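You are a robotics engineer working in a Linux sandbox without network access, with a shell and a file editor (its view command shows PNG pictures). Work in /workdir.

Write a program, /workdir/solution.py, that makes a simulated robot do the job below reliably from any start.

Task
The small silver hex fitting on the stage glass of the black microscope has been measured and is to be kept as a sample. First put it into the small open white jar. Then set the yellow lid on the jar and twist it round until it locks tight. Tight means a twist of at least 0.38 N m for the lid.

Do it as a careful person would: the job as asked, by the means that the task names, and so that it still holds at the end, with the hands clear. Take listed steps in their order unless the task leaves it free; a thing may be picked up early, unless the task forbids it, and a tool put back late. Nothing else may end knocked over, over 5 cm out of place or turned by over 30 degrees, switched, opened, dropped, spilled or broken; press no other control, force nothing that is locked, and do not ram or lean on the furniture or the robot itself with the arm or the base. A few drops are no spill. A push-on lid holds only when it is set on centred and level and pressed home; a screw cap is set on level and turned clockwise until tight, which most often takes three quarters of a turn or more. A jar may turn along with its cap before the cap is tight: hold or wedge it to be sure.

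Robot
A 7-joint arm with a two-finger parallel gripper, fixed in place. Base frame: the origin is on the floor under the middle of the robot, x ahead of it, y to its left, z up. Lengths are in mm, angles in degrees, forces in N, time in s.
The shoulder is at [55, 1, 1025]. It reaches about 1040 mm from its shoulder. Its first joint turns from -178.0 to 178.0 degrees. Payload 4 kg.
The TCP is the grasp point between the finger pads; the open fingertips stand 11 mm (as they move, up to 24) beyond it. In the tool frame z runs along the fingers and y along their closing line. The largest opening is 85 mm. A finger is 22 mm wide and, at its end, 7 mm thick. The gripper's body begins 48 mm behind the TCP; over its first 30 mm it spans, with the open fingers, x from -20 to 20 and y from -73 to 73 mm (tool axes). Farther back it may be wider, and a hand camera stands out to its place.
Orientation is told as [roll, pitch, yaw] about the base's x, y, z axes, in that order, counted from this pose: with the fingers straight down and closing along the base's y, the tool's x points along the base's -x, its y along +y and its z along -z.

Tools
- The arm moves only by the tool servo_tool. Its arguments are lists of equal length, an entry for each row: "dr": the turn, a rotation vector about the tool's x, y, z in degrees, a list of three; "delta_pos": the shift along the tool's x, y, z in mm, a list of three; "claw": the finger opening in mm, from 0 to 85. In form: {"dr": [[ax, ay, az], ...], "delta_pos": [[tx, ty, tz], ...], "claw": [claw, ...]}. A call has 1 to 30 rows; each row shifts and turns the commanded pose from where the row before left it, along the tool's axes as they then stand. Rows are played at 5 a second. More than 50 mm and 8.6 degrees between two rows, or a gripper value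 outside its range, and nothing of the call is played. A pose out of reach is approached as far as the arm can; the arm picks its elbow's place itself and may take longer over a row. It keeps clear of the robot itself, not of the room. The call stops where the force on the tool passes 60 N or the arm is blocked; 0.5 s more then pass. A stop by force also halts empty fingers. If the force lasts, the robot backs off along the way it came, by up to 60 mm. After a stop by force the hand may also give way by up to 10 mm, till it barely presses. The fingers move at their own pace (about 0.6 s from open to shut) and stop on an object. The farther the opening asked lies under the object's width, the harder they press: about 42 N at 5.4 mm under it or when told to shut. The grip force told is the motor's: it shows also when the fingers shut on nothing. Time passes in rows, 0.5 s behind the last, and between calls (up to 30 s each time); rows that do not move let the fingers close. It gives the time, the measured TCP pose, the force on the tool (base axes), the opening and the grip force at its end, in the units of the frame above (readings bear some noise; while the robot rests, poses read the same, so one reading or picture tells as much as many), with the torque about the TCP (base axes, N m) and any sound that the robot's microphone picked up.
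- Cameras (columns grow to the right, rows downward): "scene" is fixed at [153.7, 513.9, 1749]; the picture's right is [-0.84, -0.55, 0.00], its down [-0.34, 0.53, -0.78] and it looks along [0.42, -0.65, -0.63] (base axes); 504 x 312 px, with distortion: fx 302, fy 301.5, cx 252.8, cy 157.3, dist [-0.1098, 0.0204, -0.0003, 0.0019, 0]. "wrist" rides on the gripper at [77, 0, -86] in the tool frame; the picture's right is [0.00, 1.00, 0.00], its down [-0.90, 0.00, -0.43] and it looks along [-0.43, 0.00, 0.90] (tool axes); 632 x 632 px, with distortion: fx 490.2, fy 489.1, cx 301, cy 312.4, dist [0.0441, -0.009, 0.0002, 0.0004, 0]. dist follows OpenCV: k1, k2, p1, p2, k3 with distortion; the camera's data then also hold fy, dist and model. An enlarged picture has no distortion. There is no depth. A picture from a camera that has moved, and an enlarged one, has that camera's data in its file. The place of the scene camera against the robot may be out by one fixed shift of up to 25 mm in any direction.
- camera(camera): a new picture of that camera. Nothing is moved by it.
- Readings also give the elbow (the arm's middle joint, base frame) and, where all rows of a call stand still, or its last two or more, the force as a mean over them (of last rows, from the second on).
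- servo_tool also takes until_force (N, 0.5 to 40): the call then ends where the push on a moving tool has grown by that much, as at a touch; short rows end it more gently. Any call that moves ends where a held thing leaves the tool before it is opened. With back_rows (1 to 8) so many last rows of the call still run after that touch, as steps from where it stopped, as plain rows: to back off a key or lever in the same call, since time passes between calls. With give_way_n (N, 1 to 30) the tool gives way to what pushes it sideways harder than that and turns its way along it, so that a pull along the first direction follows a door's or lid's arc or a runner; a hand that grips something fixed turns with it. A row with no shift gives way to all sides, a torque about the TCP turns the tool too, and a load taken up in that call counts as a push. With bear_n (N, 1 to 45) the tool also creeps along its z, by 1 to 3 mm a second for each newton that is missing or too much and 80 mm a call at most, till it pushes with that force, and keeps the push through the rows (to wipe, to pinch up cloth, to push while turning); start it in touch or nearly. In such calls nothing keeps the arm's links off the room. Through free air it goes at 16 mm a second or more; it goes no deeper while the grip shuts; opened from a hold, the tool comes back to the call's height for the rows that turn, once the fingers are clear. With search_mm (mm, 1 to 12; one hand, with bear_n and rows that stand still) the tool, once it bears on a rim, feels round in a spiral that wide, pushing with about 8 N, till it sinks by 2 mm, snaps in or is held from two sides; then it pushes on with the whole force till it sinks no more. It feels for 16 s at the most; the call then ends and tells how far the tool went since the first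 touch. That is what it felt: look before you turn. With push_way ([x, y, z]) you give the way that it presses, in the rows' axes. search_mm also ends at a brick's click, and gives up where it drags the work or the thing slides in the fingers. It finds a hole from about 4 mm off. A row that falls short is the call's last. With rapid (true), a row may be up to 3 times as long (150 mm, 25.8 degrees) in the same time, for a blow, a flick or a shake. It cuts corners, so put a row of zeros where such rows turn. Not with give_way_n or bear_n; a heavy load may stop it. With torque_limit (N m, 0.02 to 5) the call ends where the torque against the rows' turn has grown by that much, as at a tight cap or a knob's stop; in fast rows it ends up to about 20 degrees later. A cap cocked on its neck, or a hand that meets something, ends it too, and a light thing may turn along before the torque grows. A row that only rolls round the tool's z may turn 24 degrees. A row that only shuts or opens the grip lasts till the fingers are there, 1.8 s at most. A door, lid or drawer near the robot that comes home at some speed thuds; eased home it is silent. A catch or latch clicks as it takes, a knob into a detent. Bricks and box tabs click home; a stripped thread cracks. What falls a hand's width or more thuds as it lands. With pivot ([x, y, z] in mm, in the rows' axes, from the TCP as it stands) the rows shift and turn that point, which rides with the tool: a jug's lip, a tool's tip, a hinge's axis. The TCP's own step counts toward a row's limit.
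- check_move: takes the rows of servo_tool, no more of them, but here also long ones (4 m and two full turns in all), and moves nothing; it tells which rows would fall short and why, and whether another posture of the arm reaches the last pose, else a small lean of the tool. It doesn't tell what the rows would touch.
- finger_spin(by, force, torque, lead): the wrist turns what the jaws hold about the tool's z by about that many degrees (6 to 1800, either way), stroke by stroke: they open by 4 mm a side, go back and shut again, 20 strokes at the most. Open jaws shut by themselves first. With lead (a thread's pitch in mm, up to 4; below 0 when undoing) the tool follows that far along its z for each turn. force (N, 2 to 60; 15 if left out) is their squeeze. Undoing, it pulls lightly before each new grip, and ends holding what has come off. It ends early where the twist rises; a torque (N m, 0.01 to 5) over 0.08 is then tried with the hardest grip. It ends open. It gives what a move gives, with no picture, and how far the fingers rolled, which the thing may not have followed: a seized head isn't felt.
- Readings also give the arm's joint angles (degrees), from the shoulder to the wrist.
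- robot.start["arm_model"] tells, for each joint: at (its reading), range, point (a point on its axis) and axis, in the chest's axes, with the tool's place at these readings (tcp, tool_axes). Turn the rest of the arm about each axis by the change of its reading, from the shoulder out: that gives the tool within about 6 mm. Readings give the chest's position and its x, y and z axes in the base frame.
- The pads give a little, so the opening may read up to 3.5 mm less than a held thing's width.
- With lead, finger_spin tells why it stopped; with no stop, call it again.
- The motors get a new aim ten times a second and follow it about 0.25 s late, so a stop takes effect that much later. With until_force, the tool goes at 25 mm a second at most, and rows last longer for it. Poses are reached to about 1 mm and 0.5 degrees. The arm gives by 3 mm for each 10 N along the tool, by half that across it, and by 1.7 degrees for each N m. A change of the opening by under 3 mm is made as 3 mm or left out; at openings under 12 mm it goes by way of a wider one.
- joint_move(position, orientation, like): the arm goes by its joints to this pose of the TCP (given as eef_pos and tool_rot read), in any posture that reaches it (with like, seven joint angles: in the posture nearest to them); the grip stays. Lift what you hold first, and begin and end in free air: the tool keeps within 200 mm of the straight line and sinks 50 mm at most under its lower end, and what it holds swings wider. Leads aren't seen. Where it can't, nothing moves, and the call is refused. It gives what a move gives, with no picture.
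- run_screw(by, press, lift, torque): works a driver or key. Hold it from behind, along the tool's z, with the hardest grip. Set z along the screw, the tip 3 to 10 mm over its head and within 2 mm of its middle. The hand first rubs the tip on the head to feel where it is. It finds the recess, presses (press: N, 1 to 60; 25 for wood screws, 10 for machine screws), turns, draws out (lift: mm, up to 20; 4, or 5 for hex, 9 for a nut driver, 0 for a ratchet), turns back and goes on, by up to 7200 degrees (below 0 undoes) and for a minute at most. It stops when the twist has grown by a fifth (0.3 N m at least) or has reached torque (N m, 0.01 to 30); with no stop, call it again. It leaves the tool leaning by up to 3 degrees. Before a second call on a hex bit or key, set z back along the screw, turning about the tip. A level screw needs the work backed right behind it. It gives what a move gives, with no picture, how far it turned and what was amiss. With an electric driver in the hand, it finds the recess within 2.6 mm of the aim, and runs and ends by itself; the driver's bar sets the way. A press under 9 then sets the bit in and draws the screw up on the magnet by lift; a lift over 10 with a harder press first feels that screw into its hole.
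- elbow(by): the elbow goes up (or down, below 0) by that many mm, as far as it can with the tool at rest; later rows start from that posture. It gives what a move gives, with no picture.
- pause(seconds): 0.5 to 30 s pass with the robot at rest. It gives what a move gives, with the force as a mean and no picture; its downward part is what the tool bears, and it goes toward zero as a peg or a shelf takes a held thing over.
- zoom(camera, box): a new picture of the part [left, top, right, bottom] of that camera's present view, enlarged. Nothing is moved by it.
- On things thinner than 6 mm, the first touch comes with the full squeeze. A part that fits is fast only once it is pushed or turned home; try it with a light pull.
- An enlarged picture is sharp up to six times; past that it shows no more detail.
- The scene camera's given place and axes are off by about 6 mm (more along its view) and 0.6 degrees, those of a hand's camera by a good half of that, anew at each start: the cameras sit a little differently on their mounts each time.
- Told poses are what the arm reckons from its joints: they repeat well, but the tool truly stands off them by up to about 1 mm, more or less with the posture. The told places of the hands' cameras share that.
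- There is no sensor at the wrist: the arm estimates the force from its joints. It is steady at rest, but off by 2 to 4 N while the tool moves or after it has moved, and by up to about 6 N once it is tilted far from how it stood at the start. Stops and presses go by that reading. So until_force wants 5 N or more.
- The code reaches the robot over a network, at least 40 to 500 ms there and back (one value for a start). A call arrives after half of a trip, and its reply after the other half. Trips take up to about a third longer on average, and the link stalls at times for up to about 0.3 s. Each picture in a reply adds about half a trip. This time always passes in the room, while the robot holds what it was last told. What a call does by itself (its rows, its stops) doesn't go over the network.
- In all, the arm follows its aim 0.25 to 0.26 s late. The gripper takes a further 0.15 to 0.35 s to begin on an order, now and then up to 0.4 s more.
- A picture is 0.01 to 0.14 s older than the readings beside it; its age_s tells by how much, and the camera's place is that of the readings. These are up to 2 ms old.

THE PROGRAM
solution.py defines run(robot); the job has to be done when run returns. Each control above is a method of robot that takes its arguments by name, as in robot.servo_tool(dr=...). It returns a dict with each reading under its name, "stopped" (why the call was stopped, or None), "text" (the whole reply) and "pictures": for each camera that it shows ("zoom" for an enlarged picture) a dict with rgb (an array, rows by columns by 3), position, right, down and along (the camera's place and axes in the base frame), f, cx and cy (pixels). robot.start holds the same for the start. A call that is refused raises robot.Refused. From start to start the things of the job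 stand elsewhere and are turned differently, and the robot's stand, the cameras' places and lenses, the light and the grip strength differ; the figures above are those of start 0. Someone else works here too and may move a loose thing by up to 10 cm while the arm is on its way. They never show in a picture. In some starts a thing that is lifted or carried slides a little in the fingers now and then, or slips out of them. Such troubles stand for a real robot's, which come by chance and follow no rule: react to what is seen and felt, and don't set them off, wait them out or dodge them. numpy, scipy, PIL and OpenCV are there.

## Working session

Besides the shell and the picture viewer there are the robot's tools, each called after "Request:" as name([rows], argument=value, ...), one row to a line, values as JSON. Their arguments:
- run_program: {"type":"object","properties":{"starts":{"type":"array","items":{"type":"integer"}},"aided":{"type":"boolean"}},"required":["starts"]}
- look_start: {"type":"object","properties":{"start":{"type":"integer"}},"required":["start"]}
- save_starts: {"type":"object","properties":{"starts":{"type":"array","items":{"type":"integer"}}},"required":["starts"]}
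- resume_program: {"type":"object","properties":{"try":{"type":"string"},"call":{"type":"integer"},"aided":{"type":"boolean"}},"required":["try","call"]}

Start 0 reads:
t: 0.0
eef_pos: [370.3, 43.6, 1129.3]
tool_rot: [0.0, -0.1, 0.0]
wrist_force: [0.0, 0.0, 0.0]
ft_torque: [0.0, 0.0, 0.0]
finger_gap: 85.1
finger_force: 0.0
joint angles: [-102.3, -25.0, -73.5, 90.0, -24.2, 96.8, -152.7]
elbow: [88.9, 181.2, 1403.9]
chest position: [-0.0, 0.0, 1024.8]
chest axes: [[1.0, 0.0, 0.0], [0.0, 1.0, 0.0], [0.0, 0.0, 1.0]]
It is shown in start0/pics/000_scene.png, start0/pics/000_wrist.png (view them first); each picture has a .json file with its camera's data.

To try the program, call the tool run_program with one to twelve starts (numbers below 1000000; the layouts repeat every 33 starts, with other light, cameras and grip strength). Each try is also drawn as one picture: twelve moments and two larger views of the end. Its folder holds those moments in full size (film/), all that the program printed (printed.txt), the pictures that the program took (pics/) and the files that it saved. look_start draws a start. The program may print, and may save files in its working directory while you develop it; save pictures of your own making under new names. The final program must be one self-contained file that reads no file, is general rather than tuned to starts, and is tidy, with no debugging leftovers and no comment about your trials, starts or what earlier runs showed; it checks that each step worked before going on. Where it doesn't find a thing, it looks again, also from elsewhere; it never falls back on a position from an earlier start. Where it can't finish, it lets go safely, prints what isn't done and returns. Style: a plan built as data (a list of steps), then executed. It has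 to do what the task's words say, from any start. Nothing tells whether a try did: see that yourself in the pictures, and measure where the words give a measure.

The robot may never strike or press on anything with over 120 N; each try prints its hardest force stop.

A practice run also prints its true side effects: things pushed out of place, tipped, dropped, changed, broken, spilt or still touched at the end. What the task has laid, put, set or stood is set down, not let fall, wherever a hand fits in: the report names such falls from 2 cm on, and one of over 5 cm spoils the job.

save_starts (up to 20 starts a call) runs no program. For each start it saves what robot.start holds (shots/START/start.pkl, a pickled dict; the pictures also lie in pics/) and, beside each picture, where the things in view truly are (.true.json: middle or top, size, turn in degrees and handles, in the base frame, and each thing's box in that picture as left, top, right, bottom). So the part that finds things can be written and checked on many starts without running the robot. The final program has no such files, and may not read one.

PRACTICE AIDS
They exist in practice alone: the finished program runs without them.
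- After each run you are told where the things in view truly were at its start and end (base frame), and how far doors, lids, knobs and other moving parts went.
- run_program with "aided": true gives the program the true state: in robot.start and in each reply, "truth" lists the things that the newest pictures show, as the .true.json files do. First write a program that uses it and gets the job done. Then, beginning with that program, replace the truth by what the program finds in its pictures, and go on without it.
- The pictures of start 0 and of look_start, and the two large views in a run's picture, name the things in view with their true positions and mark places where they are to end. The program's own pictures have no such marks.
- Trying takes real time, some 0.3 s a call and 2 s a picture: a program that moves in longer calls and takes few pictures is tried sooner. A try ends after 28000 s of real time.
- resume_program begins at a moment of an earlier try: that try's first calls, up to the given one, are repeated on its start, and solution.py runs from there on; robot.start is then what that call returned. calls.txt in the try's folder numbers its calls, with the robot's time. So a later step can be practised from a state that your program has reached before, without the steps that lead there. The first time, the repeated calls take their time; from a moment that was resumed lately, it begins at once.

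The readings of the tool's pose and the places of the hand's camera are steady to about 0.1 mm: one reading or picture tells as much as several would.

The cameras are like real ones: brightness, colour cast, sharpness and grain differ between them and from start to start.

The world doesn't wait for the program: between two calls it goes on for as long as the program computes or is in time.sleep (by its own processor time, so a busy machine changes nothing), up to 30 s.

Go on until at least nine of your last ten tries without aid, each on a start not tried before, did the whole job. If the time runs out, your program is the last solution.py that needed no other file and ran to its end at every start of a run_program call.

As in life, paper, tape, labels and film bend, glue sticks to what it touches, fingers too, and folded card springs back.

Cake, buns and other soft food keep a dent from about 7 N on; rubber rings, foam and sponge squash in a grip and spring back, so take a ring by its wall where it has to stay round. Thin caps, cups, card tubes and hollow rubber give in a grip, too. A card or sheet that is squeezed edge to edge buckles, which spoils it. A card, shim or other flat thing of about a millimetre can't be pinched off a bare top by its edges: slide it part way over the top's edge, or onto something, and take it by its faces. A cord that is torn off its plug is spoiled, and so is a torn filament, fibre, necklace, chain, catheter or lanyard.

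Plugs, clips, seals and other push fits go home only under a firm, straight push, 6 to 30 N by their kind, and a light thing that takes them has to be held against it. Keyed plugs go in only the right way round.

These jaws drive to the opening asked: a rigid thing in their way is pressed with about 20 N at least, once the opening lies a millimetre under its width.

```bash
cd /workdir; ls -laR . | head -50; cat start0/pics/*.json; nproc; free -g
```

```text
.:
total 16
drwxr-xr-x  4 agent agent 4096 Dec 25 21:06 .
drwxr-xr-x 22 root  root  4096 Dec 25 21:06 ..
drwxr-xr-x  2 agent agent 4096 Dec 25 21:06 pics
drwxr-xr-x  3 agent agent 4096 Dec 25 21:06 start0

./pics:
total 8
drwxr-xr-x 2 agent agent 4096 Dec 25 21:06 .
drwxr-xr-x 4 agent agent 4096 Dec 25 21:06 ..

./start0:
total 12
drwxr-xr-x 3 agent agent 4096 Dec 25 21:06 .
drwxr-xr-x 4 agent agent 4096 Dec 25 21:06 ..
drwxr-xr-x 2 agent agent 4096 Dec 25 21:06 pics

./start0/pics:
total 748
drwxr-xr-x 2 agent agent   4096 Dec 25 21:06 .
drwxr-xr-x 3 agent agent   4096 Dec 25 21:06 ..
-rw-r--r-- 1 agent agent    276 Jan  1  1970 000_scene.json
-rw-r--r-- 1 agent agent 235254 Jan  1  1970 000_scene.png
-rw-r--r-- 1 agent agent    269 Jan  1  1970 000_wrist.json
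-rw-r--r-- 1 agent agent 511448 Jan  1  1970 000_wrist.png
{"position": [153.7, 513.9, 1749.0], "right": [-0.8377, -0.5462, 0.0], "down": [-0.3431, 0.5262, -0.7781], "along": [0.4249, -0.6518, -0.6282], "f": 302.0, "cx": 252.8, "cy": 157.3, "fy": 301.5, "dist": [-0.1098, 0.0204, -0.0003, 0.0019, 0], "model": "radial", "age_s": 0.045}{"position": [293.7, 43.3, 1214.9], "right": [-0.0006, 1.0, 0.0005], "down": [0.9008, 0.0003, 0.4343], "along": [0.4343, 0.0007, -0.9008], "f": 490.2, "cx": 301.0, "cy": 312.4, "fy": 489.1, "dist": [0.0441, -0.009, 0.0002, 0.0004, 0], "model": "radial", "age_s": 0.023}2
               total        used        free      shared  buff/cache   available
Mem:               3           0           3           0           0           3
Swap:              0           0           0
```

View /workdir/start0/pics/000_scene.png

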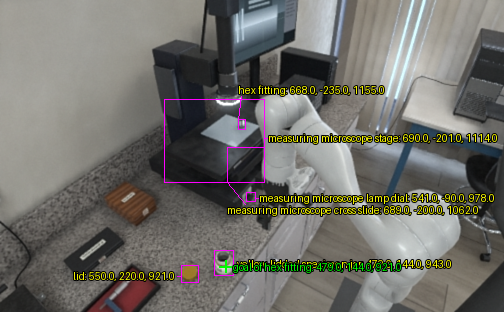

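View /workdir/start0/pics/000_wrist.png

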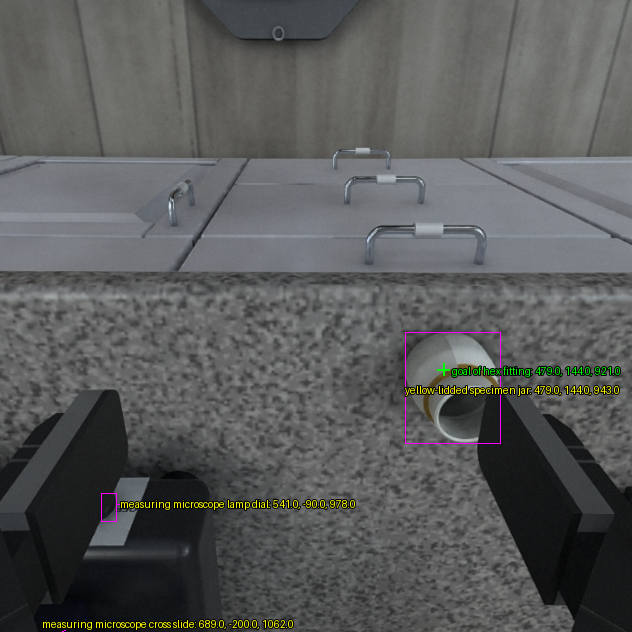

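Request:
save_starts(starts=[0,1,2,3,4,5,6,7,8,9,10,11,12,13,14,15,16,17,18,19])

```text
shots/0: start.pkl, pics/000_scene.true.json, pics/000_wrist.true.json
shots/1: start.pkl, pics/000_scene.true.json, pics/000_wrist.true.json
shots/2: start.pkl, pics/000_scene.true.json, pics/000_wrist.true.json
shots/3: start.pkl, pics/000_scene.true.json, pics/000_wrist.true.json
shots/4: start.pkl, pics/000_scene.true.json, pics/000_wrist.true.json
shots/5: start.pkl, pics/000_scene.true.json, pics/000_wrist.true.json
shots/6: start.pkl, pics/000_scene.true.json, pics/000_wrist.true.json
shots/7: start.pkl, pics/000_scene.true.json, pics/000_wrist.true.json
shots/8: start.pkl, pics/000_scene.true.json, pics/000_wrist.true.json
shots/9: start.pkl, pics/000_scene.true.json, pics/000_wrist.true.json
shots/10: start.pkl, pics/000_scene.true.json, pics/000_wrist.true.json
shots/11: start.pkl, pics/000_scene.true.json, pics/000_wrist.true.json
shots/12: start.pkl, pics/000_scene.true.json, pics/000_wrist.true.json
shots/13: start.pkl, pics/000_scene.true.json, pics/000_wrist.true.json
shots/14: start.pkl, pics/000_scene.true.json, pics/000_wrist.true.json
shots/15: start.pkl, pics/000_scene.true.json, pics/000_wrist.true.json
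shots/16: start.pkl, pics/000_scene.true.json, pics/000_wrist.true.json
shots/17: start.pkl, pics/000_scene.true.json, pics/000_wrist.true.json
shots/18: start.pkl, pics/000_scene.true.json, pics/000_wrist.true.json
shots/19: start.pkl, pics/000_scene.true.json, pics/000_wrist.true.json
```

Request:
look_start(start=1)

```text
t: 0.0
eef_pos: [483.5, -122.7, 1128.6]
tool_rot: [0.0, 0.0, 0.1]
wrist_force: [0.0, 0.0, 0.0]
ft_torque: [0.0, 0.0, 0.0]
finger_gap: 85.2
finger_force: 0.0
joint angles: [-0.1, 17.9, 24.3, 70.9, -7.2, 92.7, -157.0]
elbow: [191.9, -6.0, 1424.2]
chest position: [0.1, -0.0, 1024.7]
chest axes: [[1.0, 0.0, 0.0], [0.0, 1.0, 0.0], [0.0, 0.0, 1.0]]
pictures: runs/002_start1/pics/000_scene.png, runs/002_start1/pics/000_wrist.png
```

Request:
save_starts(starts=[20,21,22,23,24,25,26,27,28,29,30,31,32])

```text
shots/20: start.pkl, pics/000_scene.true.json, pics/000_wrist.true.json
shots/21: start.pkl, pics/000_scene.true.json, pics/000_wrist.true.json
shots/22: start.pkl, pics/000_scene.true.json, pics/000_wrist.true.json
shots/23: start.pkl, pics/000_scene.true.json, pics/000_wrist.true.json
shots/24: start.pkl, pics/000_scene.true.json, pics/000_wrist.true.json
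shots/25: start.pkl, pics/000_scene.true.json, pics/000_wrist.true.json
shots/26: start.pkl, pics/000_scene.true.json, pics/000_wrist.true.json
shots/27: start.pkl, pics/000_scene.true.json, pics/000_wrist.true.json
shots/28: start.pkl, pics/000_scene.true.json, pics/000_wrist.true.json
shots/29: start.pkl, pics/000_scene.true.json, pics/000_wrist.true.json
shots/30: start.pkl, pics/000_scene.true.json, pics/000_wrist.true.json
shots/31: start.pkl, pics/000_scene.true.json, pics/000_wrist.true.json
shots/32: start.pkl, pics/000_scene.true.json, pics/000_wrist.true.json
```

```bash
cd /workdir; ls -R shots/0 runs; cat shots/0/pics/*.true.json; python3 -c "
import pickle
d=pickle.load(open('shots/0/start.pkl','rb'))
for k,v in d.items():
    if k=='pictures':
        for c,p in v.items(): print(c,{a:(b if a!='rgb' else b.shape) for a,b in p.items()})
    else: print(k,v)
"; python3 -V; python3 -c "import cv2,scipy,numpy;print(cv2.__version__,scipy.__version__,numpy.__version__)"; pip list 2>/dev/null
```

```text
runs:
002_start1

runs/002_start1:
pics

runs/002_start1/pics:
000_scene.json
000_scene.png
000_wrist.json
000_wrist.png

shots/0:
pics
start.pkl

shots/0/pics:
000_scene.json
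000_scene.png
000_scene.true.json
000_wrist.json
000_wrist.png
000_wrist.true.json
{"time_s": 0.0, "things": [{"name": "hex fitting", "centre": [668.0, -235.0, 1155.0], "size": [30.0, 26.0, 30.0], "yaw": 179.0, "tilt": 0, "foot_top_z": [1140.0, 1170.0], "box": [238, 119, 245, 129]}, {"name": "yellow-lidded specimen jar", "centre": [479.0, 144.0, 943.0], "size": [56.0, 56.0, 58.0], "yaw": 160.0, "tilt": 0, "foot_top_z": [914.0, 972.0], "box": [214, 250, 233, 275]}, {"name": "measuring microscope lamp dial", "centre": [541.0, -90.0, 978.0], "handles": [[534.0, -90.0, 978.0]], "moves": "turns", "axis": [1.0, 0.0, 0.0], "pivot": [550.0, -90.0, 978.0], "now": 180.0, "shut_open": [0.0, 180.0], "box": [246, 192, 255, 201]}, {"name": "lid", "centre": [550.0, 220.0, 921.0], "size": [47.0, 47.0, 15.0], "yaw": -90.0, "tilt": 0, "foot_top_z": [914.0, 929.0], "box": [181, 265, 198, 282]}, {"name": "measuring microscope stage", "centre": [690.0, -201.0, 1114.0], "moves": "slides", "axis": [0.0, -1.0, 0.0], "now": 0.0, "shut_open": [-20.0, 20.0], "box": [164, 99, 264, 182]}, {"name": "measuring microscope cross slide", "centre": [689.0, -200.0, 1062.0], "moves": "slides", "axis": [1.0, 0.0, 0.0], "now": 0.0, "shut_open": [-20.0, 20.0], "box": [227, 147, 264, 182]}]}{"time_s": 0.0, "things": [{"name": "hex fitting", "centre": [668.0, -235.0, 1155.0], "size": [30.0, 26.0, 30.0], "yaw": 179.0, "tilt": 0, "foot_top_z": [1140.0, 1170.0]}, {"name": "yellow-lidded specimen jar", "centre": [479.0, 144.0, 943.0], "size": [56.0, 56.0, 58.0], "yaw": 160.0, "tilt": 0, "foot_top_z": [914.0, 972.0], "box": [405, 332, 500, 443]}, {"name": "measuring microscope lamp dial", "centre": [541.0, -90.0, 978.0], "handles": [[534.0, -90.0, 978.0]], "moves": "turns", "axis": [1.0, 0.0, 0.0], "pivot": [550.0, -90.0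, 978.0], "now": 180.0, "shut_open": [0.0, 180.0], "box": [101, 493, 116, 521]}, {"name": "lid", "centre": [550.0, 220.0, 921.0], "size": [47.0, 47.0, 15.0], "yaw": -90.0, "tilt": 0, "foot_top_z": [914.0, 929.0]}, {"name": "measuring microscope stage", "centre": [690.0, -201.0, 1114.0], "moves": "slides", "axis": [0.0, -1.0, 0.0], "now": 0.0, "shut_open": [-20.0, 20.0]}, {"name": "measuring microscope cross slide", "centre": [689.0, -200.0, 1062.0], "moves": "slides", "axis": [1.0, 0.0, 0.0], "now": 0.0, "shut_open": [-20.0, 20.0], "box": [42, 641, 89, 646]}]}stopped None
text t: 0.0
eef_pos: [370.3, 43.6, 1129.3]
tool_rot: [0.0, -0.1, 0.0]
wrist_force: [0.0, 0.0, 0.0]
ft_torque: [0.0, 0.0, 0.0]
finger_gap: 85.1
finger_force: 0.0
joint angles: [-102.3, -25.0, -73.5, 90.0, -24.2, 96.8, -152.7]
elbow: [88.9, 181.2, 1403.9]
chest position: [-0.0, 0.0, 1024.8]
chest axes: [[1.0, 0.0, 0.0], [0.0, 1.0, 0.0], [0.0, 0.0, 1.0]]
t 0.0
eef_pos [370.3, 43.6, 1129.3]
tool_rot [0.0, -0.1, 0.0]
wrist_force [0.0, 0.0, 0.0]
ft_torque [0.0, 0.0, 0.0]
finger_gap 85.1
finger_force 0.0
joint angles [-102.3, -25.0, -73.5, 90.0, -24.2, 96.8, -152.7]
elbow [88.9, 181.2, 1403.9]
chest position [-0.0, 0.0, 1024.8]
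chest axes [[1.0, 0.0, 0.0], [0.0, 1.0, 0.0], [0.0, 0.0, 1.0]]
scene {'position': array([ 153.7,  513.9, 1749. ]), 'right': array([-0.8377, -0.5462,  0.    ]), 'down': array([-0.3431,  0.5262, -0.7781]), 'along': array([ 0.4249, -0.6518, -0.6282]), 'f': 302.0, 'cx': 252.8, 'cy': 157.3, 'fy': 301.5, 'dist': array([-0.1098,  0.0204, -0.0003,  0.0019,  0.    ]), 'model': 'radial', 'age_s': 0.045, 'rgb': (312, 504, 3)}
wrist {'position': array([ 293.7,   43.3, 1214.9]), 'right': array([-6.e-04,  1.e+00,  5.e-04]), 'down': array([9.008e-01, 3.000e-04, 4.343e-01]), 'along': array([ 4.343e-01,  7.000e-04, -9.008e-01]), 'f': 490.2, 'cx': 301.0, 'cy': 312.4, 'fy': 489.1, 'dist': array([ 0.0441, -0.009 ,  0.0002,  0.0004,  0.    ]), 'model': 'radial', 'age_s': 0.023, 'rgb': (632, 632, 3)}
arm_model {'at': [-102.27, -24.99, -73.51, 89.99, -24.16, 96.8, -152.68], 'range': [[-175.0, 175.0], [-126.0, 126.0], [-175.0, 175.0], [2.0, 145.0], [-175.0, 175.0], [-117.0, 117.0], [-175.0, 175.0]], 'point': [[60.0, 0.0, -128.4], [54.7, 1.1, 0.0], [67.4, 89.4, 190.7], [89.2, 181.2, 378.8], [276.1, 91.4, 401.2], [369.6, 43.4, 413.9], [370.1, 43.6, 246.5]], 'axis': [[0.0, 0.0, 1.0], [0.9772, -0.2125, 0.0], [-0.0898, -0.4129, -0.9064], [0.462, 0.7889, -0.4051], [-0.8823, 0.4551, -0.12], [0.4582, 0.8888, 0.0014], [-0.0021, -0.0005, 1.0]], 'slides': [False, False, False, False, False, False, False], 'tcp': [370.4, 43.7, 104.4], 'tool_axes': [[-1.0, -0.0009, -0.0021], [-0.0009, 1.0, 0.0005], [0.0021, 0.0005, -1.0]]}
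Python 3.13.15
4.12.0 1.16.1 2.3.5
```

View /workdir/runs/002_start1/pics/000_scene.png

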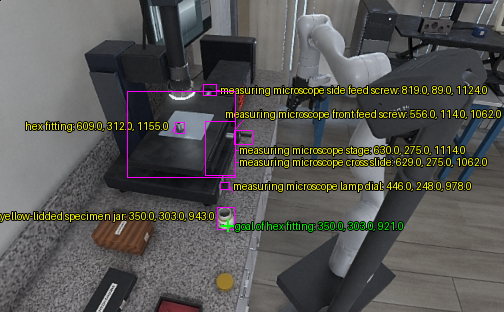

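View /workdir/runs/002_start1/pics/000_wrist.png

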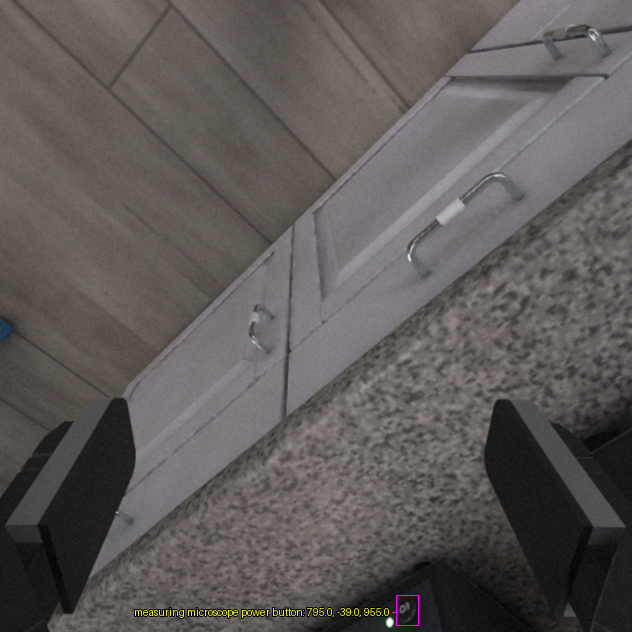

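```bash
cd /workdir; cat > tab.py <<'E'
import pickle,json,numpy as np,cv2
ims=[]
for s in range(33):
    d=pickle.load(open(f'shots/{s}/start.pkl','rb'))
    T={}
    for c in('scene','wrist'):
        for t in json.load(open(f'shots/{s}/pics/000_{c}.true.json'))['things']: T.setdefault(t['name'],t)
    g=lambda n,k='centre':T.get(n,{}).get(k)
    ax=g('measuring microscope cross slide','axis')
    print(s,'eef',d['eef_pos'],'hex',g('hex fitting'),g('hex fitting','size'),g('hex fitting','yaw'),'jar',g('yellow-lidded specimen jar'),g('yellow-lidded specimen jar','size'),'lid',g('lid'),g('lid','size'),'stage',g('measuring microscope stage'),'ax',None if ax is None else round(np.degrees(np.arctan2(ax[1],ax[0]))),'cam',d['pictures']['scene']['position'], d['pictures']['scene']['f'],d['pictures']['scene']['rgb'].shape,d['pictures']['wrist']['f'], d['chest position'])
    im=d['pictures']['scene']['rgb'].copy()
    cv2.putText(im,str(s),(5,25),0,1,(255,0,0),2)
    ims.append(im)
for k in range(3):
    sub=ims[k*12:(k+1)*12]
    while len(sub)<12: sub.append(np.zeros_like(ims[0]))
    m=np.vstack([np.hstack(sub[i*3:i*3+3]) for i in range(4)])
    cv2.imwrite(f'pics/mos{k}.png',m[:,:,::-1])
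names=set()
for s in range(33):
    for c in('scene','wrist'):
        for t in json.load(open(f'shots/{s}/pics/000_{c}.true.json'))['things']: names.add(t['name'])
print(names)
E
python3 tab.py
```

```text
0 eef [370.3, 43.6, 1129.3] hex [668.0, -235.0, 1155.0] [30.0, 26.0, 30.0] 179.0 jar [479.0, 144.0, 943.0] [56.0, 56.0, 58.0] lid [550.0, 220.0, 921.0] [47.0, 47.0, 15.0] stage [690.0, -201.0, 1114.0] ax 0 cam [ 153.7  513.9 1749. ] 302.0 (312, 504, 3) 490.2 [-0.0, 0.0, 1024.8]
1 eef [483.5, -122.7, 1128.6] hex [609.0, 312.0, 1155.0] [30.0, 26.0, 30.0] 68.0 jar [350.0, 303.0, 943.0] [56.0, 56.0, 58.0] lid None None stage [630.0, 275.0, 1114.0] ax 45 cam [-157.3  563.1 1722.1] 287.3 (312, 504, 3) 490.2 [0.1, -0.0, 1024.7]
2 eef [370.3, 40.7, 1129.7] hex [328.0, -718.0, 1155.0] [30.0, 26.0, 30.0] -107.0 jar [424.0, -482.0, 943.0] [56.0, 56.0, 58.0] lid None None stage None ax None cam [1480.4  306.7 2157.4] 381.8 (312, 504, 3) 490.2 [-0.1, 0.1, 1024.8]
3 eef [382.2, 292.3, 1129.1] hex [629.0, -194.0, 1155.0] [30.0, 26.0, 30.0] 86.0 jar [475.0, 177.0, 943.0] [56.0, 56.0, 58.0] lid [367.0, 270.0, 921.0] [47.0, 47.0, 15.0] stage None ax None cam [  79.9 -417.7 1852.1] 381.8 (312, 504, 3) 490.2 [0.1, 0.1, 1024.7]
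4 eef [371.4, 33.8, 1129.6] hex [743.0, -209.0, 1155.0] [30.0, 26.0, 30.0] -68.0 jar [738.0, 131.0, 943.0] [56.0, 56.0, 58.0] lid [550.0, 256.0, 921.0] [47.0, 47.0, 15.0] stage None ax None cam [ 111.7  463.4 1739.8] 287.1 (312, 504, 3) 490.2 [0.0, 0.1, 1025.0]
5 eef [373.7, 8.6, 1129.5] hex [706.0, -202.0, 1155.0] [30.0, 26.0, 30.0] 80.0 jar [769.0, 34.0, 943.0] [56.0, 56.0, 58.0] lid [550.0, 256.0, 921.0] [47.0, 47.0, 15.0] stage [740.0, -251.0, 1114.0] ax None cam [ 777.   641.7 1643. ] 302.7 (312, 504, 3) 490.2 [-0.0, -0.1, 1024.8]
6 eef [490.8, -89.0, 1129.1] hex [681.0, -208.0, 1155.0] [30.0, 26.0, 30.0] 79.0 jar [635.0, 289.0, 943.0] [56.0, 56.0, 58.0] lid None None stage [690.0, -201.0, 1114.0] ax 0 cam [ 910.5  413.8 1792.1] 287.0 (312, 504, 3) 490.2 [-0.1, -0.0, 1025.0]
7 eef [401.3, 270.6, 1129.5] hex [639.0, 37.0, 1155.0] [30.0, 26.0, 30.0] -128.0 jar [409.0, 467.0, 943.0] [56.0, 56.0, 58.0] lid [495.0, 470.0, 921.0] [47.0, 47.0, 15.0] stage [590.0, 49.0, 1114.0] ax 0 cam [ 756.3  573.2 1842.7] 296.3 (312, 504, 3) 490.2 [0.0, 0.1, 1024.7]
8 eef [372.0, 27.9, 1129.6] hex [710.0, -298.0, 1155.0] [30.0, 26.0, 30.0] 161.0 jar [691.0, 162.0, 943.0] [56.0, 56.0, 58.0] lid [500.0, 163.0, 921.0] [47.0, 47.0, 15.0] stage None ax None cam [ 579.5  657.4 1630. ] 284.7 (312, 504, 3) 490.2 [-0.1, -0.0, 1024.8]
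9 eef [491.9, 72.6, 1129.4] hex [633.0, -252.0, 1155.0] [30.0, 26.0, 30.0] -97.0 jar [521.0, 139.0, 943.0] [56.0, 56.0, 58.0] lid [500.0, 322.0, 921.0] [47.0, 47.0, 15.0] stage [690.0, -201.0, 1114.0] ax 0 cam [ 493.   517.3 1882.9] 273.3 (312, 504, 3) 490.2 [-0.1, -0.0, 1024.9]
10 eef [373.4, 5.2, 1129.1] hex [686.0, -268.0, 1155.0] [30.0, 26.0, 30.0] 59.0 jar [660.0, 69.0, 943.0] [56.0, 56.0, 58.0] lid [566.0, 170.0, 921.0] [47.0, 47.0, 15.0] stage [690.0, -251.0, 1114.0] ax 0 cam [ 144.3  317.3 1808. ] 341.3 (312, 504, 3) 490.2 [-0.0, 0.1, 1024.8]
11 eef [486.7, -108.6, 1129.8] hex [595.0, -196.0, 1155.0] [30.0, 26.0, 30.0] -46.0 jar [631.0, 239.0, 943.0] [56.0, 56.0, 58.0] lid [450.0, 268.0, 921.0] [47.0, 47.0, 15.0] stage [640.0, -251.0, 1114.0] ax 0 cam [ 861.3  339.6 1802.9] 279.2 (312, 504, 3) 490.2 [0.0, -0.1, 1024.8]
12 eef [498.3, -21.1, 1129.4] hex [705.0, 17.0, 1155.0] [30.0, 26.0, 30.0] 160.0 jar [504.0, 276.0, 943.0] [56.0, 56.0, 58.0] lid None None stage [690.0, 49.0, 1114.0] ax 0 cam [ 678.8 -255.6 1835.1] 381.5 (312, 504, 3) 490.2 [-0.1, -0.1, 1024.8]
13 eef [488.6, 90.0, 1129.7] hex [693.0, -195.0, 1155.0] [30.0, 26.0, 30.0] -36.0 jar [531.0, 225.0, 943.0] [56.0, 56.0, 58.0] lid [627.0, 170.0, 921.0] [47.0, 47.0, 15.0] stage [740.0, -251.0, 1114.0] ax 0 cam [ 911.2  476.1 1718. ] 320.4 (312, 504, 3) 490.2 [-0.1, 0.2, 1024.8]
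14 eef [492.9, -76.8, 1129.0] hex [589.0, -322.0, 1155.0] [30.0, 26.0, 30.0] 87.0 jar [596.0, -83.0, 943.0] [56.0, 56.0, 58.0] lid [400.0, 112.0, 921.0] [47.0, 47.0, 15.0] stage [590.0, -351.0, 1114.0] ax None cam [ 571.1  737.5 2018.7] 381.8 (312, 504, 3) 490.2 [-0.0, -0.0, 1024.9]
15 eef [373.4, 4.1, 1129.1] hex [728.0, -202.0, 1155.0] [30.0, 26.0, 30.0] -112.0 jar [667.0, 45.0, 943.0] [56.0, 56.0, 58.0] lid [602.0, 170.0, 921.0] [47.0, 47.0, 15.0] stage [740.0, -251.0, 1114.0] ax None cam [ 214.8  400.4 1771.1] 294.3 (312, 504, 3) 490.2 [0.1, 0.1, 1024.8]
16 eef [373.3, -19.9, 1129.7] hex [776.0, -229.0, 1155.0] [30.0, 26.0, 30.0] -167.0 jar [764.0, -36.0, 943.0] [56.0, 56.0, 58.0] lid [587.0, 170.0, 921.0] [47.0, 47.0, 15.0] stage [740.0, -251.0, 1114.0] ax 0 cam [ 481.7  646.5 1642.2] 308.5 (312, 504, 3) 490.2 [0.1, -0.1, 1024.9]
17 eef [371.3, -41.1, 1129.2] hex [363.0, -659.0, 1155.0] [30.0, 26.0, 30.0] -140.0 jar [559.0, -317.0, 943.0] [56.0, 56.0, 58.0] lid [470.0, -159.0, 921.0] [47.0, 47.0, 15.0] stage None ax None cam [ 737.1  237.3 1669. ] 305.5 (312, 504, 3) 490.2 [-0.1, -0.1, 1024.9]
18 eef [372.0, 24.8, 1129.3] hex [762.0, -266.0, 1155.0] [30.0, 26.0, 30.0] -152.0 jar [690.0, 118.0, 943.0] [56.0, 56.0, 58.0] lid [550.0, 233.0, 921.0] [47.0, 47.0, 15.0] stage None ax None cam [ 870.8  592.7 1662.8] 314.5 (312, 504, 3) 490.2 [-0.1, 0.2, 1024.8]
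19 eef [482.4, -124.9, 1129.2] hex [473.0, -764.0, 1155.0] [30.0, 26.0, 30.0] 77.0 jar [535.0, -526.0, 943.0] [56.0, 56.0, 58.0] lid [580.0, -269.0, 921.0] [47.0, 47.0, 15.0] stage None ax None cam [1128.8 -252.5 1672.4] 347.3 (312, 504, 3) 490.2 [0.2, -0.1, 1024.7]
20 eef [486.7, -107.6, 1129.6] hex [754.0, 35.0, 1155.0] [30.0, 26.0, 30.0] -176.0 jar [622.0, 175.0, 943.0] [56.0, 56.0, 58.0] lid [325.0, 241.0, 921.0] [47.0, 47.0, 15.0] stage [807.0, 28.0, 1114.0] ax 45 cam [ 156.8  733.8 1694.8] 332.5 (312, 504, 3) 490.2 [-0.1, -0.0, 1024.8]
21 eef [370.5, 37.3, 1129.2] hex [705.0, 197.0, 1155.0] [30.0, 26.0, 30.0] -68.0 jar [400.0, 348.0, 943.0] [56.0, 56.0, 58.0] lid [265.0, 364.0, 921.0] [47.0, 47.0, 15.0] stage [665.0, 169.0, 1114.0] ax 45 cam [  16.6  517.2 1873.2] 304.8 (312, 504, 3) 490.2 [0.3, -0.1, 1024.7]
22 eef [371.7, 32.2, 1129.2] hex [507.0, 450.0, 1155.0] [30.0, 26.0, 30.0] -92.0 jar [214.0, 570.0, 943.0] [56.0, 56.0, 58.0] lid None None stage None ax None cam [-314.4  299.3 1846.5] 286.2 (312, 504, 3) 490.2 [-0.2, 0.1, 1024.6]
23 eef [372.7, -27.2, 1128.7] hex [736.0, -191.0, 1155.0] [30.0, 26.0, 30.0] -17.0 jar [505.0, -47.0, 943.0] [56.0, 56.0, 58.0] lid [550.0, 139.0, 921.0] [47.0, 47.0, 15.0] stage [740.0, -251.0, 1114.0] ax 0 cam [ 805.4  429.6 1802.9] 366.6 (312, 504, 3) 490.2 [-0.2, 0.0, 1024.7]
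24 eef [373.6, -13.6, 1129.4] hex [676.0, -247.0, 1155.0] [30.0, 26.0, 30.0] 23.0 jar [528.0, 19.0, 943.0] [56.0, 56.0, 58.0] lid [502.0, 120.0, 921.0] [47.0, 47.0, 15.0] stage [640.0, -301.0, 1114.0] ax 0 cam [ 110.6  512.1 1620.8] 323.5 (312, 504, 3) 490.2 [-0.0, 0.1, 1024.8]
25 eef [371.2, 28.8, 1129.2] hex [342.0, -761.0, 1155.0] [30.0, 26.0, 30.0] -101.0 jar [389.0, -481.0, 943.0] [56.0, 56.0, 58.0] lid [496.0, -282.0, 921.0] [47.0, 47.0, 15.0] stage None ax None cam [ 577.2  113.  1901.1] 301.7 (312, 504, 3) 490.2 [0.0, 0.1, 1024.7]
26 eef [492.5, -77.2, 1129.8] hex [724.0, -268.0, 1155.0] [30.0, 26.0, 30.0] 177.0 jar [506.0, -100.0, 943.0] [56.0, 56.0, 58.0] lid [471.0, 120.0, 921.0] [47.0, 47.0, 15.0] stage [690.0, -301.0, 1114.0] ax 0 cam [ 200.2  543.3 1710.5] 315.4 (312, 504, 3) 490.2 [0.1, -0.2, 1024.8]
27 eef [372.6, 21.0, 1128.8] hex [664.0, -303.0, 1155.0] [30.0, 26.0, 30.0] 135.0 jar [618.0, 129.0, 943.0] [56.0, 56.0, 58.0] lid [542.0, 170.0, 921.0] [47.0, 47.0, 15.0] stage [690.0, -251.0, 1114.0] ax 0 cam [ 185.5  311.2 1845. ] 272.9 (312, 504, 3) 490.2 [-0.1, 0.0, 1024.7]
28 eef [369.9, 41.1, 1129.1] hex [703.0, -147.0, 1155.0] [30.0, 26.0, 30.0] -53.0 jar [631.0, 134.0, 943.0] [56.0, 56.0, 58.0] lid [573.0, 220.0, 921.0] [47.0, 47.0, 15.0] stage [740.0, -201.0, 1114.0] ax 0 cam [ 962.9  352.9 1757.7] 336.5 (312, 504, 3) 490.2 [-0.1, 0.1, 1024.8]
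29 eef [490.2, -92.2, 1129.4] hex [768.0, 40.0, 1155.0] [30.0, 26.0, 30.0] 116.0 jar [578.0, 225.0, 943.0] [56.0, 56.0, 58.0] lid [332.0, 163.0, 921.0] [47.0, 47.0, 15.0] stage [736.0, 28.0, 1114.0] ax 45 cam [ 254.6  742.3 1663.5] 348.0 (312, 504, 3) 490.2 [0.1, 0.2, 1024.7]
30 eef [372.6, -25.2, 1129.2] hex [704.0, -258.0, 1155.0] [30.0, 26.0, 30.0] 63.0 jar [536.0, -32.0, 943.0] [56.0, 56.0, 58.0] lid [560.0, 170.0, 921.0] [47.0, 47.0, 15.0] stage [690.0, -251.0, 1114.0] ax 0 cam [ 875.6  530.1 1652.6] 321.1 (312, 504, 3) 490.2 [-0.0, -0.0, 1024.8]
31 eef [492.2, -80.7, 1129.3] hex [620.0, -166.0, 1155.0] [30.0, 26.0, 30.0] -71.0 jar [469.0, 227.0, 943.0] [56.0, 56.0, 58.0] lid None None stage [640.0, -201.0, 1114.0] ax 0 cam [ 247.4  535.5 1829.3] 276.3 (312, 504, 3) 490.2 [0.0, -0.1, 1024.7]
32 eef [372.1, -38.3, 1129.3] hex [642.0, -228.0, 1155.0] [30.0, 26.0, 30.0] -146.0 jar [475.0, 354.0, 943.0] [56.0, 56.0, 58.0] lid [500.0, 234.0, 921.0] [47.0, 47.0, 15.0] stage [690.0, -251.0, 1114.0] ax 0 cam [ 727.8  461.1 1881.9] 279.4 (312, 504, 3) 490.2 [0.1, 0.1, 1024.8]
{'yellow-lidded specimen jar', 'measuring microscope front feed screw', 'measuring microscope head', 'lid', 'measuring microscope power button', 'micrometer case', 'measuring microscope lamp dial', 'measuring microscope stage', 'outside micrometer', 'third counter unit shallow drawer', 'instrument case', 'measuring microscope cross slide', 'hex fitting', 'fourth counter unit shallow drawer', 'measuring microscope side feed screw', 'measuring microscope focus screw'}
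```

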